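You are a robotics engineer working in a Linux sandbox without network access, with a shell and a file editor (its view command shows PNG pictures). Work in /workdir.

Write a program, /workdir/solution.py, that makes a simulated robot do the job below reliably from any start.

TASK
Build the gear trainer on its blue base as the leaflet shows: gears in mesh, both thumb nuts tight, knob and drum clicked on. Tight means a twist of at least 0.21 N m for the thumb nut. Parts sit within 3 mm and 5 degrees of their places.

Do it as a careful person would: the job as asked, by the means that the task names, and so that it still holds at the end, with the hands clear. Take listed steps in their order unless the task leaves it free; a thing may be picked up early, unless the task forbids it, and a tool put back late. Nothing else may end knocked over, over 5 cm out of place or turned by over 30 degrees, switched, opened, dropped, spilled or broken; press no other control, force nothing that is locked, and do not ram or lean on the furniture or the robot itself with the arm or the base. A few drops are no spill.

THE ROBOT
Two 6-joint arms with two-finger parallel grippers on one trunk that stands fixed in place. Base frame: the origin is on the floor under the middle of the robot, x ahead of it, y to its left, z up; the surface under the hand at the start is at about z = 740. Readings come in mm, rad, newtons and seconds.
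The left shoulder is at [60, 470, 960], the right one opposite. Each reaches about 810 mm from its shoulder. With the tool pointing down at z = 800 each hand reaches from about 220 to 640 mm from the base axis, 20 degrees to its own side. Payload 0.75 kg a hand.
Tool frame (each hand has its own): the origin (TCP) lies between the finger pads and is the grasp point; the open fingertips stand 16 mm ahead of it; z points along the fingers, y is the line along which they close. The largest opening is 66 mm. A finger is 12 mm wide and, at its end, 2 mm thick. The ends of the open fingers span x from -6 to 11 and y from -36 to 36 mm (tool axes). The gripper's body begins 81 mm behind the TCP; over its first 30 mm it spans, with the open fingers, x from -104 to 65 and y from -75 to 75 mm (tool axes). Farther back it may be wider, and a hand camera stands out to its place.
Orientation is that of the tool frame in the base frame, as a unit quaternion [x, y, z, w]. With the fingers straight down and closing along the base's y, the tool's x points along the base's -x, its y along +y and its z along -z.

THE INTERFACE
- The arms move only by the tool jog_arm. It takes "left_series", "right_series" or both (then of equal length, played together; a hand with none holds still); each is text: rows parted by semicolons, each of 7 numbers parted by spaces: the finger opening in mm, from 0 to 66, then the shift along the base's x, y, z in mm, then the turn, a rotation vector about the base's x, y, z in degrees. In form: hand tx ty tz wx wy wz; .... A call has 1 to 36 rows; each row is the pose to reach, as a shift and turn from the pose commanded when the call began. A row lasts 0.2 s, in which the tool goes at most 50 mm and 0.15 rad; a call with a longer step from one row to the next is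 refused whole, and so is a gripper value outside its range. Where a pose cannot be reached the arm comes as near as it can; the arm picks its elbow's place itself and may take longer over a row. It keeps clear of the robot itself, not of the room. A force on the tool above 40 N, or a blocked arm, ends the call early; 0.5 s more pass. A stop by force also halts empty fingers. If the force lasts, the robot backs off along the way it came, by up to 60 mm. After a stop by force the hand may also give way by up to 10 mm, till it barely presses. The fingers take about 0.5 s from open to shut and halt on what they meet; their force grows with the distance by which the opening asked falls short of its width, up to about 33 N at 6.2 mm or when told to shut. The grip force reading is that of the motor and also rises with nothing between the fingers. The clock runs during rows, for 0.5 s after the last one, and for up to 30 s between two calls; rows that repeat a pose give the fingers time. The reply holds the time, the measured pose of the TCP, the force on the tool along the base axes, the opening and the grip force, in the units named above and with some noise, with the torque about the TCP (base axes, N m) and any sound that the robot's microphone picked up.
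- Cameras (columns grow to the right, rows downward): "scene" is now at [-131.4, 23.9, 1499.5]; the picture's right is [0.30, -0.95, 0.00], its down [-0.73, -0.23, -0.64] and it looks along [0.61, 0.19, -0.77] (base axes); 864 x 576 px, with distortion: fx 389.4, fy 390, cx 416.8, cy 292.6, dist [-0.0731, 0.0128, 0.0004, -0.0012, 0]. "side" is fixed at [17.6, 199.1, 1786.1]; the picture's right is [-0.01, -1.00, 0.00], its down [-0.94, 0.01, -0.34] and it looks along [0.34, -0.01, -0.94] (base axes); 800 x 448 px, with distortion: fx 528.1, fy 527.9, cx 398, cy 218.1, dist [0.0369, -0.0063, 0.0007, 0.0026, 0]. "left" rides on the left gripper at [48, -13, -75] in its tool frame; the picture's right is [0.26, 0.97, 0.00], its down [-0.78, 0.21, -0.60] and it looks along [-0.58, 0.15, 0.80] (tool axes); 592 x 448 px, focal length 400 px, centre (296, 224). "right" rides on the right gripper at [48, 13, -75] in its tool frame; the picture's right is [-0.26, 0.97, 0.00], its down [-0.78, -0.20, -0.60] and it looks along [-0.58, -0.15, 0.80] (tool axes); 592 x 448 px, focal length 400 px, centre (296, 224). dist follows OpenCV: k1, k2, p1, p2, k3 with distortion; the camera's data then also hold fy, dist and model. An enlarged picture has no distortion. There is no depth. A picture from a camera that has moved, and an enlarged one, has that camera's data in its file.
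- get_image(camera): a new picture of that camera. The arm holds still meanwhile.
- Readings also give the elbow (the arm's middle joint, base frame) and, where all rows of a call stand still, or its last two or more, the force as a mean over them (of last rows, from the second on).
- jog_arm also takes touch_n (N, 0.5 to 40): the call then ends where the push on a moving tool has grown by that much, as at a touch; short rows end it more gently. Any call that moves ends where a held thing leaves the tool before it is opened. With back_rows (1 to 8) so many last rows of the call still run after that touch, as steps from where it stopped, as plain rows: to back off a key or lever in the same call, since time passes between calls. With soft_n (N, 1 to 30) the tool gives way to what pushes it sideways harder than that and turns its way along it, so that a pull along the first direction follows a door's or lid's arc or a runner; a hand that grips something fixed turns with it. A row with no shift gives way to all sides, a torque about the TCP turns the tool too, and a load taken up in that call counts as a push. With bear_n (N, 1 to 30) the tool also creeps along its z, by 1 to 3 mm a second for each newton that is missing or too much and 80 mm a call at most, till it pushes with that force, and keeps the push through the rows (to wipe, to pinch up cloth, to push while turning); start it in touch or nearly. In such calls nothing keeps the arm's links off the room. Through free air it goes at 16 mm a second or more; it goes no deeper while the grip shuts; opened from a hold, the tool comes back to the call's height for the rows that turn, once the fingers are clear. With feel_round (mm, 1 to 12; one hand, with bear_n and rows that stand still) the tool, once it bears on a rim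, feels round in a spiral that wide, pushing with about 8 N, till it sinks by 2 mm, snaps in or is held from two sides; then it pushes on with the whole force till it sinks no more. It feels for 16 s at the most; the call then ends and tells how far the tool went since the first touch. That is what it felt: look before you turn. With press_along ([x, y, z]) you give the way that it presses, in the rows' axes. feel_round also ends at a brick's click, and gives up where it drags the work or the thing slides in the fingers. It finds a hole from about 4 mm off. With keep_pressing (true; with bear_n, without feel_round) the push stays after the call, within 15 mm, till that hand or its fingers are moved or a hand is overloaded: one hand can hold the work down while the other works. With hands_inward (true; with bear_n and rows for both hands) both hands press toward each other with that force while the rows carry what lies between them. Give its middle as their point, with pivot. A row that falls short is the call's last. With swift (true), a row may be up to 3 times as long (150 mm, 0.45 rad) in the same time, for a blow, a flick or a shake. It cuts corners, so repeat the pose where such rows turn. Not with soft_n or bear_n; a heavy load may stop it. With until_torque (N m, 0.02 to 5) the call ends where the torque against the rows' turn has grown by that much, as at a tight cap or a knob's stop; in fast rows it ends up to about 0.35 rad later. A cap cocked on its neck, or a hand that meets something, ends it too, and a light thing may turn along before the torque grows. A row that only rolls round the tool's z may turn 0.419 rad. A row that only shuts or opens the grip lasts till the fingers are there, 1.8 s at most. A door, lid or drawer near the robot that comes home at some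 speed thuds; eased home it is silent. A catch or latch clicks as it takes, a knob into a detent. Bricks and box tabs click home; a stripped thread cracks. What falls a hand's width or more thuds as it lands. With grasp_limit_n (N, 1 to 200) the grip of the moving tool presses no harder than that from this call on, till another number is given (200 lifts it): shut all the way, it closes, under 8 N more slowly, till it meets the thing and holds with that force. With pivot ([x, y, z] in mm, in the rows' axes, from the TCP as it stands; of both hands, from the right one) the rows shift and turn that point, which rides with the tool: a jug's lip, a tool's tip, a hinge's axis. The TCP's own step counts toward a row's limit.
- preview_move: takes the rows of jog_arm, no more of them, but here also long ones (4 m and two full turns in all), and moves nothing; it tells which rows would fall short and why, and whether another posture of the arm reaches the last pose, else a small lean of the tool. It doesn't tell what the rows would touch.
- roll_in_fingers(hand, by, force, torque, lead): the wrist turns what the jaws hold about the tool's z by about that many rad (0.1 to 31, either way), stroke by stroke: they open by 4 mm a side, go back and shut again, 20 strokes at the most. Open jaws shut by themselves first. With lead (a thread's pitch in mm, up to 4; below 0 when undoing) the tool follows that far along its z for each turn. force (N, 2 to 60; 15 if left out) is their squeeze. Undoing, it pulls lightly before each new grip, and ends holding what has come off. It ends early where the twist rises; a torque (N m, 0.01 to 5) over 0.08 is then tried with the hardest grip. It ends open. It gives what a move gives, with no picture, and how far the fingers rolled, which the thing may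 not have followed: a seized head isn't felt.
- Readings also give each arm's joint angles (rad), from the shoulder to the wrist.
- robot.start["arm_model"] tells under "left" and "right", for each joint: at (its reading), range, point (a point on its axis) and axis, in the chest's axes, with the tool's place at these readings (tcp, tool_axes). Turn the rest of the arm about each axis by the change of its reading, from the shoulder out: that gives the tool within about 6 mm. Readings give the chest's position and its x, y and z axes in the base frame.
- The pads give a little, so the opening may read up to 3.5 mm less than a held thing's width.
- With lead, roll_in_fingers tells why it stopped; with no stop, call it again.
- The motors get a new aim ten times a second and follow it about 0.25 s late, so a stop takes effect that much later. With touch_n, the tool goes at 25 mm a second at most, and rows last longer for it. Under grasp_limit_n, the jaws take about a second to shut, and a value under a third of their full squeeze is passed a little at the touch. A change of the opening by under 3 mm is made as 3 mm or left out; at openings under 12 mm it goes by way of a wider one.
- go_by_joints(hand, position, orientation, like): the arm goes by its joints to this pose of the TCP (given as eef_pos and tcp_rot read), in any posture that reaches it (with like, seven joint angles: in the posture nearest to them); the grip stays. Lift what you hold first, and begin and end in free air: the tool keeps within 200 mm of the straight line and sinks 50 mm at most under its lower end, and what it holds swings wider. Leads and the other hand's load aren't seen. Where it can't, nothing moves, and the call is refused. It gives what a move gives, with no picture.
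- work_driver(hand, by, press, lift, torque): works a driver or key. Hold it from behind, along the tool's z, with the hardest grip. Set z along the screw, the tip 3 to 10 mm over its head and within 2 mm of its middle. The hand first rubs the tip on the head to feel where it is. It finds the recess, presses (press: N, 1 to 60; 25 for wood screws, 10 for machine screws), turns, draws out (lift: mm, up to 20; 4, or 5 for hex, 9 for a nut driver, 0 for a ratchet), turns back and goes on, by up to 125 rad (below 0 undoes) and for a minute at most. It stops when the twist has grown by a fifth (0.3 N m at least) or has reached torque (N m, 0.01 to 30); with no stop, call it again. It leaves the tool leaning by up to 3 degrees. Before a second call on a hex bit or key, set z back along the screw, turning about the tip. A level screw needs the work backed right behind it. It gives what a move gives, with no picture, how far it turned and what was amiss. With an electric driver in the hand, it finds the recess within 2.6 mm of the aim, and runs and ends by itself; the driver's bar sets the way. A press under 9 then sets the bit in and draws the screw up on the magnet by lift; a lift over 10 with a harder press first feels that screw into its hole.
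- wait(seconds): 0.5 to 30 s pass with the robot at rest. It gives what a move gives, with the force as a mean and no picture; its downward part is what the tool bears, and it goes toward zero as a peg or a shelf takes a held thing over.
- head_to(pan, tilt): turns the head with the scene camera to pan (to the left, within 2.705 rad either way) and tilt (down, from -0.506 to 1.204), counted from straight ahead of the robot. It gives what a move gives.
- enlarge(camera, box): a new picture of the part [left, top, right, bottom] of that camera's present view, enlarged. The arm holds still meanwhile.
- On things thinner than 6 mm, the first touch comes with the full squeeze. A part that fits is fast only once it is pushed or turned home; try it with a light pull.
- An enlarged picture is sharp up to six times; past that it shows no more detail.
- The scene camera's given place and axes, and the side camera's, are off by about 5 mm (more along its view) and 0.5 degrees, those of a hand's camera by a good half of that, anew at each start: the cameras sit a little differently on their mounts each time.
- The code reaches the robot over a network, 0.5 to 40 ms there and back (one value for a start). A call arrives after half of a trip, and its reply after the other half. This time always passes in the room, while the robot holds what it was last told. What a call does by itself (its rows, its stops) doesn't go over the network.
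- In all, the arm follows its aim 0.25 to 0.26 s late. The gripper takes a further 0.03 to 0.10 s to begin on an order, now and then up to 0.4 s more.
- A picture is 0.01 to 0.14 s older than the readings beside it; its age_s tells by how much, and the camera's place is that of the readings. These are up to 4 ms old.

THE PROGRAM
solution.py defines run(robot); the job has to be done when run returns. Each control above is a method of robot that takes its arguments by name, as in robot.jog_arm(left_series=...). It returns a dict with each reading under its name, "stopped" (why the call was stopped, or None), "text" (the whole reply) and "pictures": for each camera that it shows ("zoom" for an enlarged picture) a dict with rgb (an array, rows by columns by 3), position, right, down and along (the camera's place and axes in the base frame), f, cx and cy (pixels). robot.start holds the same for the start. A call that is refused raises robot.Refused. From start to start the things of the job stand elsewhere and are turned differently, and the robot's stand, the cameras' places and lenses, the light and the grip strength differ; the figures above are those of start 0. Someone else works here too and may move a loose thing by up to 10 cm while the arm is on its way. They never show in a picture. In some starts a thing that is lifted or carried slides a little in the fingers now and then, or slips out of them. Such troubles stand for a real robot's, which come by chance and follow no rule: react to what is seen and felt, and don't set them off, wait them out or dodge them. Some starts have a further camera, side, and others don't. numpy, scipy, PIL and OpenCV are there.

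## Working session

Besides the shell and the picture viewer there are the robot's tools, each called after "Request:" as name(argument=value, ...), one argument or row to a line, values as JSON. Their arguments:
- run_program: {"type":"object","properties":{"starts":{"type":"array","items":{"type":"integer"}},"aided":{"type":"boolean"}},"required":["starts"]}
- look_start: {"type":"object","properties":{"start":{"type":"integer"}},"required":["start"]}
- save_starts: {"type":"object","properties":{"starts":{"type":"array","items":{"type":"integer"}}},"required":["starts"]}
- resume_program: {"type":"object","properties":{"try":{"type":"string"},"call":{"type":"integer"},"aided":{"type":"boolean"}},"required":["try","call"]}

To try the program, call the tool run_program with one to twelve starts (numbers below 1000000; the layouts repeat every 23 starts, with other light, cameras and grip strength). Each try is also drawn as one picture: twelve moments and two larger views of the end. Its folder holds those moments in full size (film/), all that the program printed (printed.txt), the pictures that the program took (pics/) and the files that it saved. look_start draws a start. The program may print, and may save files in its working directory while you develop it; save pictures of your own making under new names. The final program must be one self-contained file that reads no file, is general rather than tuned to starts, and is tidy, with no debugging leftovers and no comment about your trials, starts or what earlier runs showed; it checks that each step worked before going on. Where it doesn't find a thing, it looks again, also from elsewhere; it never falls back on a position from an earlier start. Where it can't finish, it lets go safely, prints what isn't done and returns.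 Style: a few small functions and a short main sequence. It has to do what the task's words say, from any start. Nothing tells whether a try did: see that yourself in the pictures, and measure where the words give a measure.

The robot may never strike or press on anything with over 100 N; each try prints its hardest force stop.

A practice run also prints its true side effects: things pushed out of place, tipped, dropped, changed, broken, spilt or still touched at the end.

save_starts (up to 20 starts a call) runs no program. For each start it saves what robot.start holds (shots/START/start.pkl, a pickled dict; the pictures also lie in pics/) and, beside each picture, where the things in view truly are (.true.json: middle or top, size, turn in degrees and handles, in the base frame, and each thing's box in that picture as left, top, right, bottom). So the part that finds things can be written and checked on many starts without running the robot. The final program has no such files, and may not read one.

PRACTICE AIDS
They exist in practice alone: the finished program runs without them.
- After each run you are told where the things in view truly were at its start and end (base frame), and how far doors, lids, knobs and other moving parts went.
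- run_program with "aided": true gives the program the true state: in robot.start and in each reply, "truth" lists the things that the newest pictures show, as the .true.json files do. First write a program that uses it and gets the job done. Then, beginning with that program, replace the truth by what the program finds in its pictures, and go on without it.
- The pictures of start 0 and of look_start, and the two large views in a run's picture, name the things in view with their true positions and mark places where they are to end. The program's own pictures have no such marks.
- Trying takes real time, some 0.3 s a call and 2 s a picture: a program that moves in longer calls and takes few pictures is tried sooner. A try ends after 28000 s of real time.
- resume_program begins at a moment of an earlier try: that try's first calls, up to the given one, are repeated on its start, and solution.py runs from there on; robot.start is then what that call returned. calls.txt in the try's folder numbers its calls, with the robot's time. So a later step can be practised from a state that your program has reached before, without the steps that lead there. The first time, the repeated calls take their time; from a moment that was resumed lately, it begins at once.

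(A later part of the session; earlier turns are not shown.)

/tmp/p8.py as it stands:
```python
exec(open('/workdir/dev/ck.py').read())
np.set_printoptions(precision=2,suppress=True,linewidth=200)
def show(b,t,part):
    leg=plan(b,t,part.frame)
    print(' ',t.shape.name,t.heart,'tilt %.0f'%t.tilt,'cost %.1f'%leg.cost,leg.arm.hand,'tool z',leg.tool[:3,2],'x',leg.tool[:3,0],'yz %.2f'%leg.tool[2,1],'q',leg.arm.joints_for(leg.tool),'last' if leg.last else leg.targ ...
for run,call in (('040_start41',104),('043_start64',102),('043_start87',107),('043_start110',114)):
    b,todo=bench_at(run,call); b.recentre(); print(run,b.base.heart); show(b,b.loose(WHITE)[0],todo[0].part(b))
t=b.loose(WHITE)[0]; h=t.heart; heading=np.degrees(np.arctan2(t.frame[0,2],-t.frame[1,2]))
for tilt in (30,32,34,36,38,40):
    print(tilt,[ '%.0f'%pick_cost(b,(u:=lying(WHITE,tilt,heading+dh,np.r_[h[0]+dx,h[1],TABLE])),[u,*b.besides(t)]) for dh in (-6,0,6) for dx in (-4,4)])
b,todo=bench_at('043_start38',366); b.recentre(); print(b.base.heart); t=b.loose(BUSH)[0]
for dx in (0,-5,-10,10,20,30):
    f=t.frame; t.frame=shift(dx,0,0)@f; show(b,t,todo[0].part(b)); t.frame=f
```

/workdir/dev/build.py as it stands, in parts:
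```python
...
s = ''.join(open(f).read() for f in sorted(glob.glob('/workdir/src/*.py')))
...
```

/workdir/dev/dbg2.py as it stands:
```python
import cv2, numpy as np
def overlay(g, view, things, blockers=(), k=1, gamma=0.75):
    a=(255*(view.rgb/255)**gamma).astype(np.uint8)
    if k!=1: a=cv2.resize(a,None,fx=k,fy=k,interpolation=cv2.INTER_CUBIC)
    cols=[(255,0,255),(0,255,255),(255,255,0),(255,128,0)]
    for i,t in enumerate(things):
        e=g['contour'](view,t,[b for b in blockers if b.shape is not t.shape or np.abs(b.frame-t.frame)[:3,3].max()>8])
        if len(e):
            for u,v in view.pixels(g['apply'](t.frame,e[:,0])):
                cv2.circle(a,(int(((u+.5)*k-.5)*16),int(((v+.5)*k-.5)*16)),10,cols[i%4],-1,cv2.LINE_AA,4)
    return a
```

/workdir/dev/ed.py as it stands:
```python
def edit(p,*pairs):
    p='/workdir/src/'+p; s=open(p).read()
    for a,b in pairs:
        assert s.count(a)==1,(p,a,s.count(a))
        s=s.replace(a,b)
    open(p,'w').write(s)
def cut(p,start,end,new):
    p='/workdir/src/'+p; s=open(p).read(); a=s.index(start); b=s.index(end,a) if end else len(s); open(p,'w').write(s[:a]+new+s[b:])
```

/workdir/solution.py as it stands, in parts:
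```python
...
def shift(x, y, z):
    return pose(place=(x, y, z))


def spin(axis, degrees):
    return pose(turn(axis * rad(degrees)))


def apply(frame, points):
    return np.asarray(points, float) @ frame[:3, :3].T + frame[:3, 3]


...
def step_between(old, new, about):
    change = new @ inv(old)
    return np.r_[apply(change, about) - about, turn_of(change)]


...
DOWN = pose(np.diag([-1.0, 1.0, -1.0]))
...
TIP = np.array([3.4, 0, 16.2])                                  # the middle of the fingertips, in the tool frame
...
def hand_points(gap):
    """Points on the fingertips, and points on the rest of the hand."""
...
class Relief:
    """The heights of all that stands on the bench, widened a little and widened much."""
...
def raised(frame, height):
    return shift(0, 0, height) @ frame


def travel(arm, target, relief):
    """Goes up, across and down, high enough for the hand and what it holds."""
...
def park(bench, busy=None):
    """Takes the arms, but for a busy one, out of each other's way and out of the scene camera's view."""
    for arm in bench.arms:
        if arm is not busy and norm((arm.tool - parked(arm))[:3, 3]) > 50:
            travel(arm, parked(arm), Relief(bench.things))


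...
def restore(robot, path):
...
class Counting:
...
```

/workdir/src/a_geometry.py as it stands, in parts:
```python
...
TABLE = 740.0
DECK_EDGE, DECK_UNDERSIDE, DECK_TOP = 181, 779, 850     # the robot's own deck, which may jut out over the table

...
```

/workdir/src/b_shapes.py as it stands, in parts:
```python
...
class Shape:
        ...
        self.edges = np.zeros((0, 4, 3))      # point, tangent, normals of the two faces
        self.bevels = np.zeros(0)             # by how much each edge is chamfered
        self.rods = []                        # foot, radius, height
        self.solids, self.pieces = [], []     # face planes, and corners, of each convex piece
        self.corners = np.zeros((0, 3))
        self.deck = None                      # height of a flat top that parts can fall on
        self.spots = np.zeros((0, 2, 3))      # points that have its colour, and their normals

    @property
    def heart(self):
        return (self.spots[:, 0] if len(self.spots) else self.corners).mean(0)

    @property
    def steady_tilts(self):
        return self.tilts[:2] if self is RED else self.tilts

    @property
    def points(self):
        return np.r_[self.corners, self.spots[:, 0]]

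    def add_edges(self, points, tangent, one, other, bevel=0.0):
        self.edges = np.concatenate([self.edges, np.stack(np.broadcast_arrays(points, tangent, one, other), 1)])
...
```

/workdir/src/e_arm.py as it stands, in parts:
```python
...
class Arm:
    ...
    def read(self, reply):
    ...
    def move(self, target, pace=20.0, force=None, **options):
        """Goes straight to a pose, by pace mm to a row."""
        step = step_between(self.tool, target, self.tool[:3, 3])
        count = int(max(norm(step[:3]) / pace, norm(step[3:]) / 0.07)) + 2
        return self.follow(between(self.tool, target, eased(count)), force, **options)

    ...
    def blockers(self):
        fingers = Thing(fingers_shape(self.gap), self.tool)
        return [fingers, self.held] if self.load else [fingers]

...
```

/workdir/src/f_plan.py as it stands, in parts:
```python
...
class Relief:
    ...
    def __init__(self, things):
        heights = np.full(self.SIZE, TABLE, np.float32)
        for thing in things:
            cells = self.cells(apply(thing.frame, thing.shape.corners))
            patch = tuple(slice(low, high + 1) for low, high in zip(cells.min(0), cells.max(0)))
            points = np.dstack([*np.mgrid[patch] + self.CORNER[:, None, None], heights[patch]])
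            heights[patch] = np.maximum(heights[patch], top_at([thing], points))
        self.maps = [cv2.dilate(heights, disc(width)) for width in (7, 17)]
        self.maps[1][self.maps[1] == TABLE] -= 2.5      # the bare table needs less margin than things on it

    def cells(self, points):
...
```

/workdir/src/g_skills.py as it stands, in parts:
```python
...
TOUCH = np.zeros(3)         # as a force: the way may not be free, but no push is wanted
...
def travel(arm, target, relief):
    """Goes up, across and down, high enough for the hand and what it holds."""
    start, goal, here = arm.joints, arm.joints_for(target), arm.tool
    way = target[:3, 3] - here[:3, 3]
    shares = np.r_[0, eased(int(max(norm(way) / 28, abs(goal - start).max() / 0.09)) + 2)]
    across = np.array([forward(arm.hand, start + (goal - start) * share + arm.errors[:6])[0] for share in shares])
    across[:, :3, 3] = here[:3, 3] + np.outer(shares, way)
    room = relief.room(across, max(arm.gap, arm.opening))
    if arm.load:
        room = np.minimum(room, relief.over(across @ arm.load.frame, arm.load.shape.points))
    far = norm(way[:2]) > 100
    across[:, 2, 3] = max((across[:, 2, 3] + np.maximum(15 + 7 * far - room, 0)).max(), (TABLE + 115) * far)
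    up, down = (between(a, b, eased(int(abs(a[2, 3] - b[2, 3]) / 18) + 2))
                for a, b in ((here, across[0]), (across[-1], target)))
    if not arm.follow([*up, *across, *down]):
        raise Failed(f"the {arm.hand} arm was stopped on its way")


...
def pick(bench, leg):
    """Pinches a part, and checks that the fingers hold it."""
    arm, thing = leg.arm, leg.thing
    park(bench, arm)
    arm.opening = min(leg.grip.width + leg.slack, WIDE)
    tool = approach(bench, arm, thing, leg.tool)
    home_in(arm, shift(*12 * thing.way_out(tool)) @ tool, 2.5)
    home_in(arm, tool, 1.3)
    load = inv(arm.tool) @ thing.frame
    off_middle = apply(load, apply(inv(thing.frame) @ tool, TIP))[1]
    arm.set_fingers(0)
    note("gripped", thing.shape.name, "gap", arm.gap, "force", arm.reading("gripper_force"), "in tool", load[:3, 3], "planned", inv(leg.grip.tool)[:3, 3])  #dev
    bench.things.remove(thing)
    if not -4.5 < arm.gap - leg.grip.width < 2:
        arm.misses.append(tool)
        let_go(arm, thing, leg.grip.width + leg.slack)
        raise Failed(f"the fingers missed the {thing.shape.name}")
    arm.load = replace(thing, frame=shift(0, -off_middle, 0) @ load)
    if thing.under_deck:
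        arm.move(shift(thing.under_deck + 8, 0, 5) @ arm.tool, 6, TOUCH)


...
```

```bash
cd /workdir; cut -c1-330 runs/044_start38/log.txt | head -90
```

```text
c0 t0 CHECKPOINT 11 cpu 0.32
c0 t0 LEG bush -48.00 [173.8 172.6 750.9] tilt 0.02 left 22.44 [ 250.1 -135.9  740. ] lean -55.02 slack 18
  c2 t706 move right free miss [-1.6  0.9  1.   0.2 -0.2  0. ] q [ 2.3  9.  -3.9 -5.3 -1.9  3.7] hd [-1 -1  1  1  1  1] F [ 5.8 -1.7  2.7] gap 66.00 
  c5 t720 move left free miss [-0.6 -0.5 -0.9 -0.1 -0.6  0.3] q [-1.5  5.9 -8.9 -0.8 14.5 -1. ] hd [ 1  1 -1 -1 -1 -1] F [-6.   5.9  4.1] gap 44.50 
c6 t720 sight left bush span 20 rough 0.51 score 0.66 n 105 tilt 0.02 off [-1.2  0.5  0.1  0.  -0.  -0. ] [ov001 n6]
c6 t720 sight left bush span 20 rough 0.29 score 0.30 n 134 tilt 179.95 off [-1.4 -3.4  0.2 -0.   0.   0. ] [ov002 n6]
  c7 t723 move left free miss [ 0.4  0.5 -1.6  0.2  0.1 -0.1] q [ 0.8 -6.7  4.7  2.7 -2.2  0.2] hd [ 1  1 -1  1 -1 -1] F [-4.5  5.8  5.2] gap 44.50 
c8 t723 sight left bush span 5 rough 0.64 score 0.58 n 107 tilt 0.08 off [-0.2  0.6  0.4  0.1 -0.   0. ] [ov003 n8]
c8 t723 sight left bush span 5 rough 0.28 score 0.32 n 132 tilt 179.85 off [-0.6  1.6  0.4  0.1 -0.   0.1] [ov004 n8]
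  c9 t724 move left free miss [ 1.1 -0.  -0.8 -0.1  0.1 -0. ] q [ 2.1 -4.2  4.5  0.7 -1.7  2.3] hd [ 1 -1  1  1 -1 -1] F [ 5.8 -5.7 -6.1] gap 44.50 
c10 t725 TEXT left hand out of reach, approached as far as the arm can: row 2 (row 2: the arm would meet the robot's body; short by 6.0 mm and 0.0 rad)
  c10 t725 move left free miss [10.9  0.1  6.2 -0.1  0.1 -0. ] q [ 18.9   2.6  29.9  16.6 -33.1  -9.2] hd [ 1  1  1  1 -1 -1] F [ 5.3 -4.9 -5.8] gap 44.50 
c11 t726 TEXT left hand out of reach, approached as far as the arm can: row 1 (row 1: the arm would meet the robot's body; short by 3.0 mm and 0.0 rad)
  c11 t726 move left free miss [10.8  0.1  6.2 -0.1  0.1 -0. ] q [ 18.7   2.7  29.6  16.4 -32.9  -9.2] hd [ 1  1  1  1 -1 -1] F [ 6.3 -5.  -4.7] gap 44.50 
c12 t726 TEXT left hand out of reach, approached as far as the arm can: row 1 (row 1: the arm would meet the robot's body; short by 3.0 mm and 0.0 rad)
  c12 t726 move left free miss [10.7  0.1  6.2 -0.1 -0.  -0. ] q [ 18.2   3.9  28.3  16.8 -31.1  -9.5] hd [ 1  1  1  1 -1 -1] F [ 5.7 -4.3 -5.3] gap 44.50 
c13 t727 TEXT left hand out of reach, approached as far as the arm can: row 1 (row 1: the arm would meet the robot's body; short by 4.0 mm and 0.0 rad)
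  c13 t727 move left free miss [10.7  0.1  6.3 -0.1 -0.  -0. ] q [ 18.2   4.2  28.3  16.8 -31.3  -9.6] hd [ 1  1  1  1 -1 -1] F [ 5.1 -4.3 -5. ] gap 44.50 
c14 t728 TEXT left hand out of reach, approached as far as the arm can: row 1 (row 1: the arm would meet the robot's body; short by 4.0 mm and 0.0 rad)
  c14 t728 move left free miss [10.6  0.1  6.3 -0.1 -0.  -0. ] q [ 18.1   4.4  27.9  16.7 -31.1  -9.6] hd [ 1  1  1  1 -1 -1] F [ 4.9 -3.9 -4.6] gap 44.50 
c15 t728 TEXT left hand out of reach, approached as far as the arm can: row 1 (row 1: the arm would meet the robot's body; short by 4.0 mm and 0.0 rad)
  c15 t728 move left free miss [10.6  0.1  6.4 -0.1 -0.  -0. ] q [ 18.1   4.6  27.8  16.7 -31.2  -9.7] hd [ 1  1  1  1 -1 -1] F [ 4.6 -3.5 -4.3] gap 44.50 
c16 t729 TEXT left hand out of reach, approached as far as the arm can: row 1 (row 1: the arm would meet the robot's body; short by 4.0 mm and 0.0 rad)
  c16 t729 move left free miss [10.6  0.1  6.4 -0.1 -0.  -0. ] q [ 18.1   4.7  27.8  16.7 -31.2  -9.7] hd [ 1  1  1  1 -1 -1] F [ 4.7 -2.8 -5.4] gap 44.50 
c17 t730 TEXT left hand out of reach, approached as far as the arm can: row 1 (row 1: the arm would meet the robot's body; short by 4.0 mm and 0.0 rad)
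  c17 t730 move left free miss [10.5  0.1  6.5 -0.1 -0.  -0. ] q [ 17.9   5.1  27.4  16.5 -31.2  -9.8] hd [ 1  1  1  1 -1 -1] F [ 4.9 -3.4 -4.9] gap 44.50 
c18 t731 TEXT left hand out of reach, approached as far as the arm can: row 1 (row 1: the arm would meet the robot's body; short by 4.0 mm and 0.0 rad)
  c18 t731 move left free miss [10.5  0.1  6.5 -0.1 -0.   0.1] q [ 18.8   5.8  25.7  14.7 -29.6  -9.3] hd [ 1  1  1  1 -1 -1] F [ 4.  -3.  -4.5] gap 44.50 
c18 t731 TROUBLE the left hand can't get to its place
c18 t731 CHECKPOINT 11 cpu 6.46
c18 t731 LEG bush -48.00 [172.5 173.4 751. ] tilt 0.02 left 22.44 [ 250.1 -135.9  740. ] lean -54.99 slack 18
c19 t738 TEXT left hand out of reach, approached as far as the arm can: row 1 (row 1: the arm would meet the robot's body; short by 10.0 mm and 0.0 rad)
  c19 t738 move left free miss [-63.4  -0.1 -44.6  -0.2  -0.    0. ] q [ -94.4   -8.8 -207.8  -76.3  216.5   69.6] hd [-1  1 -1 -1  1  1] F [ 2.2 -2.3 -3.9] gap 44.50 
c19 t738 TROUBLE the left arm was stopped on its way
c19 t738 CHECKPOINT 11 cpu 13.14
c19 t738 LEG bush -48.00 [172.5 173.4 751. ] tilt 0.02 left 22.44 [ 250.1 -135.9  740. ] lean -54.99 slack 18
c20 t746 TEXT left hand out of reach, approached as far as the arm can: row 1 (row 1: the arm would meet the robot's body; short by 10.0 mm and 0.0 rad)
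  c20 t746 move left free miss [-63.5  -0.3 -44.1  -0.2  -0.1  -0.1] q [ -95.4   -7.3 -207.8  -75.7  216.1   69.8] hd [-1  1 -1 -1  1  1] F [ 2.8 -0.1 -2.6] gap 44.50 
c20 t746 TROUBLE the left arm was stopped on its way
c20 t746 CHECKPOINT 11 cpu 20.21
c20 t746 LEG bush -48.00 [172.5 173.4 751. ] tilt 0.02 left 22.44 [ 250.1 -135.9  740. ] lean -54.99 slack 18
c21 t753 TEXT left hand out of reach, approached as far as the arm can: row 1 (row 1: the arm would meet the robot's body; short by 9.0 mm and 0.0 rad)
  c21 t753 move left free miss [-63.3  -0.3 -44.   -0.2  -0.1  -0.1] q [ -95.    -7.2 -207.3  -75.4  215.5   69.6] hd [-1  1 -1 -1  1  1] F [ 1.3 -2.  -2.9] gap 44.50 
c21 t753 TROUBLE the left arm was stopped on its way
c21 t753 CHECKPOINT 11 cpu 27.01
c21 t753 LEG bush -48.00 [172.5 173.4 751. ] tilt 0.02 left 22.44 [ 250.1 -135.9  740. ] lean -54.99 slack 18
c22 t760 TEXT left hand out of reach, approached as far as the arm can: row 1 (row 1: the arm would meet the robot's body; short by 9.0 mm and 0.0 rad)
  c22 t760 move left free miss [-63.3  -0.4 -43.7  -0.3  -0.2  -0. ] q [ -94.9   -5.  -209.2  -76.2  217.6   70.5] hd [-1  1 -1 -1  1  1] F [ 2.1 -0.2 -2. ] gap 44.50 
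c22 t760 TROUBLE the left arm was stopped on its way
c22 t760 CHECKPOINT 11 cpu 33.37
c22 t760 LEG bush -48.00 [172.5 173.4 751. ] tilt 0.02 left 22.44 [ 250.1 -135.9  740. ] lean -54.99 slack 18
c23 t768 TEXT left hand out of reach, approached as far as the arm can: row 1 (row 1: the arm would meet the robot's body; short by 9.0 mm and 0.0 rad)
  c23 t768 move left free miss [-63.3  -0.6 -43.5  -0.4  -0.2   0. ] q [ -94.7   -4.3 -209.8  -77.6  218.1   71.7] hd [-1  1 -1 -1  1  1] F [ 0.3 -0.5 -1.4] gap 44.50 
c23 t768 TROUBLE the left arm was stopped on its way
c23 t768 CHECKPOINT 11 cpu 39.75
c23 t768 LEG bush -48.00 [172.5 173.4 751. ] tilt 0.02 left 22.44 [ 250.1 -135.9  740. ] lean -54.99 slack 18
c24 t775 TEXT left hand out of reach, approached as far as the arm can: row 1 (row 1: the arm would meet the robot's body; short by 10.0 mm and 0.0 rad)
  c24 t775 move left free miss [-63.4  -0.9 -43.2  -0.4  -0.2  -0.1] q [ -96.3   -4.4 -207.7  -76.2  215.9   70.4] hd [-1  1 -1 -1  1  1] F [ 0.8 -1.2 -0.9] gap 44.50 
c24 t775 TROUBLE the left arm was stopped on its way
c24 t775 CHECKPOINT 11 cpu 46.38
c24 t775 LEG bush -48.00 [172.5 173.4 751. ] tilt 0.02 left 22.44 [ 250.1 -135.9  740. ] lean -54.99 slack 18
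c25 t782 TEXT left hand out of reach, approached as far as the arm can: row 1 (row 1: the arm would meet the robot's body; short by 9.0 mm and 0.0 rad)
  c25 t782 move left free miss [-63.4  -1.  -43.1  -0.4  -0.2   0. ] q [ -95.5   -3.6 -209.2  -78.2  217.2   70.6] hd [-1  1 -1 -1  1  1] F [ 0.5 -0.4 -0.5] gap 44.50 
c25 t782 TROUBLE the left arm was stopped on its way
c25 t782 CHECKPOINT 11 cpu 53.04
c25 t782 LEG bush -48.00 [172.5 173.4 751. ] tilt 0.02 left 22.44 [ 250.1 -135.9  740. ] lean -54.99 slack 18
c26 t790 TEXT left hand out of reach, approached as far as the arm can: row 1 (row 1: the arm would meet the robot's body; short by 9.0 mm and 0.0 rad)
  c26 t790 move left free miss [-63.4  -1.1 -42.8  -0.5  -0.4  -0.1] q [ -96.5   -1.8 -209.8  -76.9  218.7   70.9] hd [-1  1 -1 -1  1  1] F [ 0.  -0.3  0. ] gap 44.50 
c26 t790 TROUBLE the left arm was stopped on its way
c26 t790 CHECKPOINT 11 cpu 59.90
c26 t790 LEG bush -48.00 [172.5 173.4 751. ] tilt 0.02 left 22.44 [ 250.1 -135.9  740. ] lean -54.99 slack 18
c27 t797 TEXT left hand out of reach, approached as far as the arm can: row 1 (row 1: the arm would meet the robot's body; short by 9.0 mm and 0.0 rad)
  c27 t797 move left free miss [-63.4  -1.2 -42.7  -0.5  -0.4  -0.1] q [ -96.7   -1.6 -209.5  -77.   218.5   70.6] hd [-1  1 -1 -1  1  1] F [-0.2 -0.5 -0.9] gap 44.50 
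c27 t797 TROUBLE the left arm was stopped on its way
c27 t797 CHECKPOINT 11 cpu 66.57
c27 t797 LEG bush -48.00 [172.5 173.4 751. ] tilt 0.02 left 22.44 [ 250.1 -135.9  740. ] lean -54.99 slack 18
c28 t805 TEXT left hand out of reach, approached as far as the arm can: row 1 (row 1: the arm would meet the robot's body; short by 10.0 mm and 0.0 rad)
  c28 t805 move left free miss [-63.4  -1.3 -42.7  -0.5  -0.4  -0.1] q [ -96.8   -1.8 -209.2  -77.1  218.4   70.4] hd [-1  1 -1 -1  1  1] F [-0.1  0.3 -0.3] gap 44.50 
c28 t805 TROUBLE the left arm was stopped on its way
c29 t806 TEXT left hand out of reach, approached as far as the arm can: row 1 (row 1: the arm would meet the robot's body; short by 6.0 mm and 0.0 rad)
  c29 t806 move left free miss [-109.4 -347.9 -224.4   82.5    0.6  159.7] q [ -983.3 -1092.8   348.   -620.3   -72.9  2527.7] hd [-1 -1  1 -1 -1  1] F [ 0.3  0.5 -0.2] gap 44.50 
c29 t806 CRASH Traceback (most recent call last):
  File "solution.py", line 2023, in run
    try: _run(Counting(robot))
         ~~~~^^^^^^^^^^^^^^^^^
  File "solution.py", line 2032, in go
    park(bench)
    ~~~~^^^^^^^
  File "solution.py", line 1400, in park
    travel(arm, parked(arm), Relief(bench.things))
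```

View /workdir/runs/044_start38/film.png

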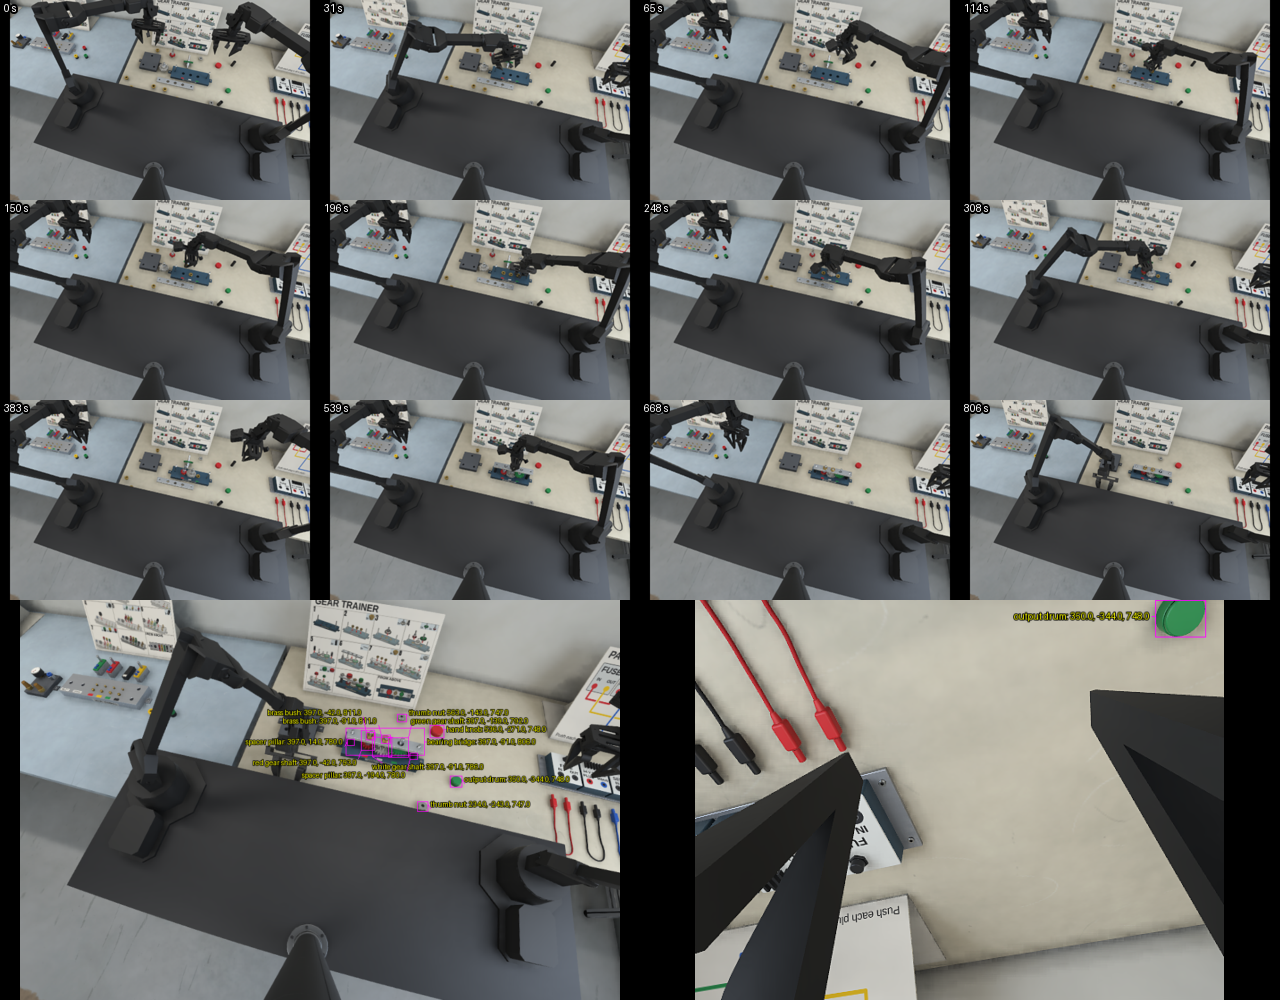

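```bash
cd /workdir; cat > exp/deck.py <<'EOF'
RESUME = '/workdir/runs/043_start38/ck0366.pkl'
def probe(robot):
    import re
    bench, todo = restore(robot, RESUME)
    arm = bench.arms[0]
    park(bench, arm)
    arm.opening = 44
    travel(arm, shift(290, 174, 900) @ DOWN, Relief(bench.things))
    for y in (174, 330):
      for z in (750, 775, 800):
        for roll in (0, 180, 90):
            for lean in (0, 20, 35, 45, 55, 65):
                if y != 174 and (z != 750 or roll): continue
                def at(x): return shift(x, y, z) @ spin(Y, lean) @ spin(Z, roll if roll != 180 else 170) @ DOWN @ shift(*-TIP)
                poses = [raised(at(300), 100), at(300), at(140)]
                steps = [step_between(arm.aim, p, arm.aim[:3, 3]) for p in poses]
                rows = "; ".join(" ".join(f"{v:.3f}" for v in (44, *s[:3], *np.degrees(s[3:]))) for s in steps)
                try: text = robot._robot.preview_move(left_series=rows)["text"]
                except Exception as e: text = 'ERR ' + str(e)
                pts = apply(at(0), np.concatenate(hand_points(44)))
                model = [(180 - pts[(pts[:, 2] > u) & (pts[:, 2] < 850), 0].min()).round(1) for u in (780, 770)]
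                print(y, z, 'roll', roll, 'lean', lean, 'model', model, '|', ' '.join(l for l in text.splitlines() if not l.startswith(_USUAL))[:260])
def run(robot): probe(Counting(robot))
EOF
cat dev/build.py; python dev/build.py exp/deck.py; tail -30 solution.py | head -12
```

```text
import sys, glob, re
# usage: build.py [final | experiment.py]
arg = sys.argv[1] if len(sys.argv) > 1 else None
s = ''.join(open(f).read() for f in sorted(glob.glob('/workdir/src/*.py')))
if arg == 'final':
    s = ''.join(l for l in s.splitlines(True) if not l.rstrip().endswith('#dev')).rstrip() + '\n'
else:
    s += (open(arg).read() if arg else '') + '\n' + open('/workdir/dev/hooks.py').read()
open('/workdir/solution.py', 'w').write(s); compile(s, 'solution.py', 'exec'); print(len(s.splitlines()), 'lines')
2057 lines
    steps = leaflet_steps(); bench.done = steps[:16 - left]
    for step in bench.done: step.fitted = nearest(bench.fixed()[3:], step.part(bench).heart)
    return bench, steps[16 - left:]
_USUAL = ('left_', 'right_', 'chest', 'head', 'time', 'left joints', 'right joints', 'stops so far')
class Counting:
    def __init__(self, robot):
        self._robot, self.start, self.Refused = robot, robot.start, robot.Refused
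    def __getattr__(self, name):
        def call(**kw):
            r = getattr(self._robot, name)(**kw)
            _S['n'] += 1; _S['t'] = r.get('time', _S['t'])
            for line in r.get('text', '').splitlines() if name not in ('get_image', 'enlarge') else ():
```

```bash
cd /workdir; sed -i 's/RESUME/CKPATH/g; s/probe(Counting(robot))/probe(robot)/' exp/deck.py; python dev/build.py exp/deck.py
```

```text
2057 lines
```

Request:
resume_program(
  try="043_start38",
  call=366,
)

```text
start 38: the program ran to its end; ended at 707 s after 64 calls; force stops 0; side effects: none; picture: runs/045_start38/film.png
truly, at the start (base frame, mm): brass bush middle [256.0, 123.0, 748.0], turned 92.0 degrees; brass bush middle [213.0, 257.0, 748.0], turned -148.0 degrees; brass bush middle [252.0, 50.0, 748.0], turned -103.0 degrees; brass bush middle [273.0, 310.0, 748.0], turned -51.0 degrees; brass bush middle [208.0, -34.0, 748.0], turned -53.0 degrees; brass bush middle [556.0, 172.0, 748.0], turned -128.0 degrees; red gear shaft middle [530.0, 59.0, 782.0], turned 148.0 degrees; white gear shaft middle [406.0, 93.0, 776.0], turned -8.0 degrees; green gear shaft middle [494.0, -59.0, 770.0], turned -127.0 degrees; bearing bridge middle [316.0, -4.0, 745.0], turned -90.0 degrees; spacer pillar middle [240.0, -291.0, 762.0], turned 102.0 degrees; spacer pillar middle [571.0, -371.0, 762.0], turned 48.0 degrees; thumb nut middle [563.0, -143.0, 747.0], turned -11.0 degrees; thumb nut middle [234.0, -243.0, 747.0], turned -168.0 degrees; hand knob middle [536.0, -271.0, 748.0], turned -70.0 degrees; output drum middle [350.0, -344.0, 748.0], turned -42.0 degrees
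truly, at the end (base frame, mm): brass bush middle [397.0, -91.0, 811.0], turned 75.0 degrees; brass bush middle [397.0, -42.0, 811.0], turned -153.0 degrees; red gear shaft middle [397.0, -42.0, 793.0], turned 139.0 degrees; white gear shaft middle [397.0, -91.0, 786.0], turned -84.0 degrees; green gear shaft middle [397.0, -139.0, 792.0], turned 175.0 degrees; bearing bridge middle [397.0, -91.0, 806.0], turned -90.0 degrees; spacer pillar middle [397.0, -194.0, 780.0], turned 103.0 degrees; spacer pillar middle [397.0, 14.0, 780.0], turned 94.0 degrees; thumb nut middle [563.0, -143.0, 747.0], turned -11.0 degrees; thumb nut middle [234.0, -243.0, 747.0], turned -168.0 degrees; hand knob middle [536.0, -271.0, 748.0], turned -70.0 degrees; output drum middle [350.0, -344.0, 748.0], turned -42.0 degrees; red plug middle [360.0, -667.0, 747.0], turned -90.0 degrees; red lead middle [259.0, -690.0, 743.0]; red plug middle [360.0, -713.0, 747.0], turned -90.0 degrees; leaflet middle [705.0, 25.0, 873.0], turned -88.0 degrees
 row 3 (row 3: the arm would meet the robot's body; short by 63.0 mm and 0.0 rad; no clear posture reaches the last pose from here)
174 800 roll 90 lean 35 model [np.float64(199.6), np.float64(199.6)] | left hand would fall short: row 3 (row 3: the arm would meet the robot's body; short by 59.0 mm and 0.0 rad; no clear posture reaches the last pose from here)
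174 800 roll 90 lean 45 model [np.float64(196.9), np.float64(196.9)] | left hand would fall short: row 3 (row 3: the arm would meet the robot's body; short by 56.0 mm and 0.0 rad; no clear posture reaches the last pose from here)
174 800 roll 90 lean 55 model [np.float64(193.7), np.float64(193.7)] | left hand would fall short: row 3 (row 3: the arm would meet the robot's body; short by 53.0 mm and 0.0 rad; no clear posture reaches the last pose from here)
174 800 roll 90 lean 65 model [np.float64(190.1), np.float64(190.1)] | left hand would fall short: row 3 (row 3: the arm would meet the robot's body; short by 49.0 mm and 0.0 rad; no clear posture reaches the last pose from here)
330 750 roll 0 lean 0 model [np.float64(241.6), np.float64(241.6)] | left hand would fall short: row 3 (row 3: the arm would meet the robot's body; short by 93.0 mm and 0.0 rad; no clear posture reaches the last pose from here)
330 750 roll 0 lean 20 model [np.float64(212.5), np.float64(212.5)] | left hand would fall short: row 3 (row 3: the arm would meet the robot's body; short by 41.0 mm and 0.0 rad; no clear posture reaches the last pose from here)
330 750 roll 0 lean 35 model [np.float64(187.9), np.float64(187.9)] | left hand would fall short: row 3 (row 3: the arm would meet the robot's body; short by 35.0 mm and 0.0 rad; no clear posture reaches the last pose from here)
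330 750 roll 0 lean 45 model [np.float64(171.1), np.float64(171.7)] | left hand would fall short: row 3 (row 3: the arm would meet the robot's body; short by 30.0 mm and 0.0 rad; no clear posture reaches the last pose from here)
330 750 roll 0 lean 55 model [np.float64(154.6), np.float64(165.7)] | left hand would fall short: row 3 (row 3: the arm would meet the robot's body; short by 24.0 mm and 0.0 rad; no clear posture reaches the last pose from here)
330 750 roll 0 lean 65 model [np.float64(142.1), np.float64(155.4)] | left hand would fall short: row 3 (row 3: the arm would meet the robot's body; short by 18.0 mm and 0.0 rad; no clear posture reaches the last pose from here; it does with the tool turned by [0.0, 0.524, 0.0] rad about the base axes)
```

```bash
cd /workdir; sed -E "s/np.float64//g; s/left hand would fall short: //; s/; no clear posture.*//; s/the arm would meet the robot's body/BODY/g" runs/045_start38/printed.txt | cut -c1-200
```

```text
174 750 roll 0 lean 0 model [(241.6), (241.6)] | row 3 (row 3: BODY; short by 93.0 mm and 0.0 rad
174 750 roll 0 lean 20 model [(212.5), (212.5)] | row 3 (row 3: BODY; short by 41.0 mm and 0.0 rad
174 750 roll 0 lean 35 model [(187.9), (187.9)] | row 3 (row 3: BODY; short by 35.0 mm and 0.0 rad
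174 750 roll 0 lean 45 model [(171.1), (171.7)] | row 3 (row 3: BODY; short by 30.0 mm and 0.0 rad
174 750 roll 0 lean 55 model [(154.6), (165.7)] | row 3 (row 3: BODY; short by 24.0 mm and 0.0 rad
174 750 roll 0 lean 65 model [(142.1), (155.4)] | row 3 (row 3: BODY; short by 18.0 mm and 0.0 rad
174 750 roll 180 lean 0 model [(229.5), (229.5)] | row 1, 2, 3 (row 1: joint 6 at its end (1 is at the shoulder); short by 9.0 mm and 0.768 rad
174 750 roll 180 lean 20 model [(190.7), (190.7)] | row 1, 2, 3 (row 1: joint 6 at its end (1 is at the shoulder); short by 7.0 mm and 0.628 rad
174 750 roll 180 lean 35 model [(181.6), (183.3)] | row 1, 2, 3 (row 1: joint 6 at its end (1 is at the shoulder); short by 7.0 mm and 0.559 rad
174 750 roll 180 lean 45 model [(176.2), (180.6)] | row 1, 2, 3 (row 1: joint 6 at its end (1 is at the shoulder); short by 7.0 mm and 0.541 rad
174 750 roll 180 lean 55 model [(166.3), (177.1)] | row 1, 2, 3 (row 1: joint 6 at its end (1 is at the shoulder); short by 7.0 mm and 0.524 rad
174 750 roll 180 lean 65 model [(160.0), (171.1)] | row 1, 2, 3 (row 1: joint 6 at its end (1 is at the shoulder); short by 8.0 mm and 0.524 rad
174 750 roll 90 lean 0 model [(255.0), (255.0)] | row 3 (row 3: BODY; short by 89.0 mm and 0.0 rad
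174 750 roll 90 lean 20 model [(205.7), (205.7)] | row 3 (row 3: BODY; short by 65.0 mm and 0.0 rad
174 750 roll 90 lean 35 model [(195.7), (198.0)] | row 3 (row 3: BODY; short by 56.0 mm and 0.0 rad
174 750 roll 90 lean 45 model [(191.3), (195.5)] | row 3 (row 3: BODY; short by 52.0 mm and 0.0 rad
174 750 roll 90 lean 55 model [(185.8), (191.7)] | row 3 (row 3: BODY; short by 50.0 mm and 0.0 rad
174 750 roll 90 lean 65 model [(182.6), (190.1)] | row 3 (row 3: BODY; short by 49.0 mm and 0.0 rad
174 775 roll 0 lean 0 model [(241.6), (241.6)] | row 3 (row 3: BODY; short by 64.0 mm and 0.0 rad
174 775 roll 0 lean 20 model [(184.2), (184.7)] | row 3 (row 3: BODY; short by 46.0 mm and 0.0 rad
174 775 roll 0 lean 35 model [(182.7), (184.1)] | row 3 (row 3: BODY; short by 45.0 mm and 0.0 rad
174 775 roll 0 lean 45 model [(181.6), (183.5)] | row 3 (row 3: BODY; short by 44.0 mm and 0.0 rad
174 775 roll 0 lean 55 model [(180.4), (182.9)] | row 3 (row 3: BODY; short by 44.0 mm and 0.0 rad
174 775 roll 0 lean 65 model [(179.2), (182.1)] | row 3 (row 3: BODY; short by 43.0 mm and 0.0 rad
174 775 roll 180 lean 0 model [(213.8), (213.8)] | row 1, 2, 3 (row 1: joint 6 at its end (1 is at the shoulder); short by 3.0 mm and 0.768 rad
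174 775 roll 180 lean 20 model [(190.7), (190.7)] | row 1, 2, 3 (row 1: joint 6 at its end (1 is at the shoulder); short by 3.0 mm and 0.646 rad
174 775 roll 180 lean 35 model [(187.4), (187.4)] | row 1, 2, 3 (row 1: joint 6 at its end (1 is at the shoulder); short by 3.0 mm and 0.593 rad
174 775 roll 180 lean 45 model [(186.4), (186.4)] | row 1, 2, 3 (row 1: joint 6 at its end (1 is at the shoulder); short by 4.0 mm and 0.559 rad
174 775 roll 180 lean 55 model [(185.2), (185.2)] | row 1, 2, 3 (row 1: joint 6 at its end (1 is at the shoulder); short by 4.0 mm and 0.559 rad
174 775 roll 180 lean 65 model [(183.8), (183.8)] | row 1, 2, 3 (row 1: joint 6 at its end (1 is at the shoulder); short by 5.0 mm and 0.541 rad
174 775 roll 90 lean 0 model [(226.4), (226.4)] | row 3 (row 3: BODY; short by 87.0 mm and 0.0 rad
174 775 roll 90 lean 20 model [(205.7), (205.7)] | row 3 (row 3: BODY; short by 65.0 mm and 0.0 rad
174 775 roll 90 lean 35 model [(199.6), (199.6)] | row 3 (row 3: BODY; short by 59.0 mm and 0.0 rad
174 775 roll 90 lean 45 model [(196.9), (196.9)] | row 3 (row 3: BODY; short by 56.0 mm and 0.0 rad
174 775 roll 90 lean 55 model [(193.7), (193.7)] | row 3 (row 3: BODY; short by 53.0 mm and 0.0 rad
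174 775 roll 90 lean 65 model [(190.1), (190.1)] | row 3 (row 3: BODY; short by 49.0 mm and 0.0 rad
174 800 roll 0 lean 0 model [(194.8), (194.8)] | row 3 (row 3: BODY; short by 53.0 mm and 0.0 rad
174 800 roll 0 lean 20 model [(184.7), (184.7)] | row 3 (row 3: BODY; short by 46.0 mm and 0.0 rad
174 800 roll 0 lean 35 model [(184.1), (184.1)] | row 3 (row 3: BODY; short by 45.0 mm and 0.0 rad
174 800 roll 0 lean 45 model [(183.5), (183.5)] | row 3 (row 3: BODY; short by 44.0 mm and 0.0 rad
174 800 roll 0 lean 55 model [(182.9), (182.9)] | row 3 (row 3: BODY; short by 44.0 mm and 0.0 rad
174 800 roll 0 lean 65 model [(182.1), (182.1)] | row 3 (row 3: BODY; short by 43.0 mm and 0.0 rad
174 800 roll 180 lean 0 model [(209.1), (209.1)] | row 1, 2, 3 (row 1: joint 6 at its end (1 is at the shoulder); short by 5.0 mm and 0.768 rad
174 800 roll 180 lean 20 model [(190.3), (190.3)] | row 1, 2, 3 (row 1: joint 6 at its end (1 is at the shoulder); short by 4.0 mm and 0.646 rad
174 800 roll 180 lean 35 model [(187.4), (187.4)] | row 1, 2, 3 (row 1: joint 6 at its end (1 is at the shoulder); short by 4.0 mm and 0.611 rad
174 800 roll 180 lean 45 model [(186.4), (186.4)] | row 1, 2, 3 (row 1: joint 6 at its end (1 is at the shoulder); short by 4.0 mm and 0.576 rad
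174 800 roll 180 lean 55 model [(185.2), (185.2)] | row 1, 2, 3 (row 1: joint 6 at its end (1 is at the shoulder); short by 4.0 mm and 0.576 rad
174 800 roll 180 lean 65 model [(183.8), (183.8)] | row 1, 2, 3 (row 1: joint 5, 6 at its end (1 is at the shoulder); short by 4.0 mm and 0.576 rad
174 800 roll 90 lean 0 model [(225.1), (225.1)] | row 3 (row 3: BODY; short by 78.0 mm and 0.0 rad
174 800 roll 90 lean 20 model [(204.6), (204.6)] | row 3 (row 3: BODY; short by 63.0 mm and 0.0 rad
174 800 roll 90 lean 35 model [(199.6), (199.6)] | row 3 (row 3: BODY; short by 59.0 mm and 0.0 rad
174 800 roll 90 lean 45 model [(196.9), (196.9)] | row 3 (row 3: BODY; short by 56.0 mm and 0.0 rad
174 800 roll 90 lean 55 model [(193.7), (193.7)] | row 3 (row 3: BODY; short by 53.0 mm and 0.0 rad
174 800 roll 90 lean 65 model [(190.1), (190.1)] | row 3 (row 3: BODY; short by 49.0 mm and 0.0 rad
330 750 roll 0 lean 0 model [(241.6), (241.6)] | row 3 (row 3: BODY; short by 93.0 mm and 0.0 rad
330 750 roll 0 lean 20 model [(212.5), (212.5)] | row 3 (row 3: BODY; short by 41.0 mm and 0.0 rad
330 750 roll 0 lean 35 model [(187.9), (187.9)] | row 3 (row 3: BODY; short by 35.0 mm and 0.0 rad
330 750 roll 0 lean 45 model [(171.1), (171.7)] | row 3 (row 3: BODY; short by 30.0 mm and 0.0 rad
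330 750 roll 0 lean 55 model [(154.6), (165.7)] | row 3 (row 3: BODY; short by 24.0 mm and 0.0 rad
330 750 roll 0 lean 65 model [(142.1), (155.4)] | row 3 (row 3: BODY; short by 18.0 mm and 0.0 rad
```

```bash
cd /workdir; cat > /tmp/e1.py <<'EOF'
exec(open('/workdir/dev/ed.py').read())
edit('a_geometry.py', ('''DECK_EDGE, DECK_UNDERSIDE, DECK_TOP = 181, 779, 850     # the robot's own deck, which may jut out over the table''',
 '''DECK_EDGE, DECK_UNDERSIDE, DECK_TOP = 184, 769, 850     # the robot's own deck with a margin; it may overhang the table'''))
edit('b_shapes.py', ('''    @property
    def under_deck(self):
        """How far it reaches under the robot's deck."""
        return max(DECK_EDGE + 5 - apply(self.frame, self.shape.corners)[:, 0].min(), 0)
''','''    @property
    def under_deck(self):
        """How far it reaches under the robot's deck, or nearly so."""
        x, _, z = apply(self.frame, self.shape.corners).T
        return np.max(DECK_EDGE + 3 - x[z < DECK_TOP], initial=0)
'''))
edit('g_skills.py', ('''    if thing.under_deck:
        arm.move(shift(thing.under_deck + 8, 0, 5) @ arm.tool, 6, TOUCH)
''',''), ('''    """Goes up, across and down, high enough for the hand and what it holds."""
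''','''    """Goes up, across and down, high enough for the hand and what it holds."""
    if depth := max(thing.under_deck for thing in arm.blockers()):
        arm.move(shift(depth + 8, 0, 4) @ arm.tool, 6, TOUCH)
'''))
EOF
python /tmp/e1.py; python dev/build.py; sed -i 's/for dx in (0,-5,-10,10,20,30)/for dx in (0,3,6,10,15,20,30)/' /tmp/p8.py; python /tmp/p8.py | tail -8
```

```text
2035 lines
[399.48 -88.84 758.  ]
  bush [173.77 172.62 750.88] tilt 0 cost inf left tool z [ 0. -0.  1.] x [-0.  1.  0.] yz 0.00 q [ 1.2   1.8   1.2  -3.15  3.01  0.37] last
  bush [176.77 172.62 750.88] tilt 0 cost inf left tool z [ 0. -0.  1.] x [-0.  1.  0.] yz 0.00 q [ 1.19  1.8   1.2  -3.15  3.01  0.37] last
  bush [179.77 172.62 750.88] tilt 0 cost inf left tool z [ 0. -0.  1.] x [-0.  1.  0.] yz 0.00 q [ 1.18  1.8   1.19 -3.15  3.    0.38] last
  bush [183.77 172.62 750.88] tilt 0 cost 6.5 left tool z [-0.71  0.   -0.71] x [-0.71 -0.    0.71] yz 0.00 q [0.82 0.7  1.84 0.56 1.27 0.43] last
  bush [188.77 172.62 750.88] tilt 0 cost 5.1 left tool z [-0.64  0.   -0.77] x [-0.77 -0.    0.64] yz 0.00 q [0.84 0.66 1.88 0.52 1.2  0.46] last
  bush [193.77 172.62 750.88] tilt 0 cost 5.1 left tool z [-0.63  0.11 -0.77] x [-0.75  0.13  0.64] yz 0.00 q [0.87 0.7  1.79 0.43 1.28 0.4 ] last
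  bush [203.77 172.62 750.88] tilt 0 cost 5.0 left tool z [-0.53  0.37 -0.77] x [-0.63  0.44  0.64] yz 0.00 q [0.97 0.77 1.61 0.21 1.45 0.22] last
```

```bash
cd /workdir; cat > /tmp/e1.py <<'EOF'
exec(open('/workdir/dev/ed.py').read())
edit('f_plan.py', ('''        self.maps[1][self.maps[1] == TABLE] -= 2.5      # the bare table needs less margin than things on it
''',''))
EOF
python /tmp/e1.py; python dev/build.py; python /tmp/p8.py; diff -r old/src_043 src
```

```text
2034 lines
040_start41 [ 556.43 -141.13  758.  ]
  white gear [713.34  95.42 767.16] tilt 36 cost 61.8 left tool z [ 0.8  -0.15 -0.58] x [ 0.11  0.99 -0.1 ] yz 0.81 q [ 0.64  1.14  0.87 -1.02  0.46 -0.14] [407.36  56.95 743.53]
043_start64 [ 557.14 -138.97  758.  ]
  white gear [712.83  98.31 767.09] tilt 36 cost 61.2 left tool z [ 0.77 -0.31 -0.55] x [ 0.24  0.95 -0.2 ] yz 0.81 q [ 0.57  1.08  1.02 -1.11  0.2  -0.06] [406.88  58.14 743.53]
043_start87 [ 555.35 -139.62  758.  ]
  white gear [711.85  97.26 766.57] tilt 35 cost 62.3 left tool z [ 0.82 -0.15 -0.56] x [ 0.11  0.99 -0.1 ] yz 0.82 q [ 0.64  1.14  0.89 -1.12  0.46 -0.04] [405.46  57.79 743.53]
043_start110 [ 556.08 -140.7   758.  ]
  white gear [713.16  96.23 766.88] tilt 34 cost 62.5 left tool z [ 0.82 -0.15 -0.56] x [ 0.12  0.99 -0.1 ] yz 0.83 q [ 0.64  1.14  0.89 -1.13  0.45 -0.04] [406.56  57.02 743.53]
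30 ['24', 'inf', '22', 'inf', '24', 'inf']
32 ['inf', 'inf', 'inf', 'inf', '23', 'inf']
34 ['25', '25', '25', '28', '31', 'inf']
36 ['24', '24', '24', '27', '30', 'inf']
38 ['22', '23', '23', '23', '23', '23']
40 ['21', '22', '22', '22', '22', '22']
[399.48 -88.84 758.  ]
  bush [173.77 172.62 750.88] tilt 0 cost inf left tool z [ 0. -0.  1.] x [-0.  1.  0.] yz 0.00 q [ 1.2   1.8   1.2  -3.15  3.01  0.37] last
  bush [176.77 172.62 750.88] tilt 0 cost inf left tool z [ 0. -0.  1.] x [-0.  1.  0.] yz 0.00 q [ 1.19  1.8   1.2  -3.15  3.01  0.37] last
  bush [179.77 172.62 750.88] tilt 0 cost inf left tool z [ 0. -0.  1.] x [-0.  1.  0.] yz 0.00 q [ 1.18  1.8   1.19 -3.15  3.    0.38] last
  bush [183.77 172.62 750.88] tilt 0 cost 6.5 left tool z [-0.71  0.   -0.71] x [-0.71 -0.    0.71] yz 0.00 q [0.82 0.7  1.84 0.56 1.27 0.43] last
  bush [188.77 172.62 750.88] tilt 0 cost 5.1 left tool z [-0.64  0.   -0.77] x [-0.77 -0.    0.64] yz 0.00 q [0.84 0.66 1.88 0.52 1.2  0.46] last
  bush [193.77 172.62 750.88] tilt 0 cost 5.1 left tool z [-0.63  0.11 -0.77] x [-0.75  0.13  0.64] yz 0.00 q [0.87 0.7  1.79 0.43 1.28 0.4 ] last
  bush [203.77 172.62 750.88] tilt 0 cost 5.0 left tool z [-0.53  0.37 -0.77] x [-0.63  0.44  0.64] yz 0.00 q [0.97 0.77 1.61 0.21 1.45 0.22] last
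diff -r old/src_043/a_geometry.py src/a_geometry.py
24a25
> DECK_EDGE, DECK_UNDERSIDE, DECK_TOP = 184, 769, 850     # the robot's own deck with a margin; it may overhang the table
diff -r old/src_043/b_shapes.py src/b_shapes.py
127a128,133
>     @property
>     def under_deck(self):
>         """How far it reaches under the robot's deck, or nearly so."""
>         x, _, z = apply(self.frame, self.shape.corners).T
>         return np.max(DECK_EDGE + 3 - x[z < DECK_TOP], initial=0)
> 
129,131c135,137
<         """The direction in which fingers at the tool's pose come clear of it: up, unless they are under a wheel."""
<         under = self.shape in GEARS and (self.tilt > 110 or abs(tool[:3, 1] @ self.frame[:3, 2]) > 0.9)
<         return -tool[:3, 2] if under else Z
---
>         """The way in which fingers at the tool's pose come clear of it: up, unless a wheel or the deck is over them."""
>         under_wheel = self.shape in GEARS and (self.tilt > 110 or abs(tool[:3, 1] @ self.frame[:3, 2]) > 0.9)
>         return -tool[:3, 2] if under_wheel or self.under_deck else Z
diff -r old/src_043/d_bench.py src/d_bench.py
104c104
<     """What is known about the things on the table, in the frame that the scene camera gives."""
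---
>     """What is known about the things on the table."""
168a169,177
> 
>     def recentre(self):
>         """Takes out the level shift that the arms have found between the scene camera's frame and the robot's."""
>         offset = np.mean([arm.errors[6:9] for arm in self.arms], axis=0) * (1, 1, 0)
>         self.correction = shift(*-offset) @ self.correction
>         for thing in self.things:
>             thing.frame = shift(*-offset) @ thing.frame
>         for arm in self.arms:
>             arm.errors[6:9] -= offset
diff -r old/src_043/f_plan.py src/f_plan.py
2a3,9
> HAND_BOXES = (((-25, -75, -115), (25, 75, -81)),        # the fingers' rail, in the tool frame
>               ((-38, -50, -125), (38, 50, -81)),        # the body
>               ((31, -30, -92), (65, 30, -58)),          # the camera
>               ((-104, -25, -150), (-38, 25, -90)),      # the motor
>               ((-35, -35, -230), (35, 35, -125)))       # the wrist
> 
> 
20,21c27
<     for low, high in (((-38, -75, -125), (38, 75, -81)), ((31, -30, -92), (65, 30, -58)),
<                       ((-104, -25, -150), (-38, 25, -90)), ((-35, -35, -230), (35, 35, -125))):
---
>     for low, high in HAND_BOXES:
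33d38
<         heights[:140] = 835                 # the robot's own deck
49,50c54,56
<             cells = self.cells(placed)
<             result.append(((TABLE if level else placed[..., 2]) - self.maps[wide][cells[..., 0], cells[..., 1]]).min(1))
---
>             cells, heights = self.cells(placed), TABLE if level else placed[..., 2]
>             at_deck = (placed[..., 0] < DECK_EDGE) & (level or heights > DECK_UNDERSIDE)
>             result.append((heights - np.where(at_deck, DECK_TOP, self.maps[wide][cells[..., 0], cells[..., 1]])).min(1))
diff -r old/src_043/g_skills.py src/g_skills.py
11a12,13
>     if depth := max(thing.under_deck for thing in arm.blockers()):
>         arm.move(shift(depth + 8, 0, 4) @ arm.tool, 6, TOUCH)
232c234
<                 return left < min(4.5, entry - 3)
---
>                 return left < 4.5 and norm((arm.held.frame - goal)[:3, 3]) < entry - 3
diff -r old/src_043/h_job.py src/h_job.py
292a293
>     bench.recentre()
```

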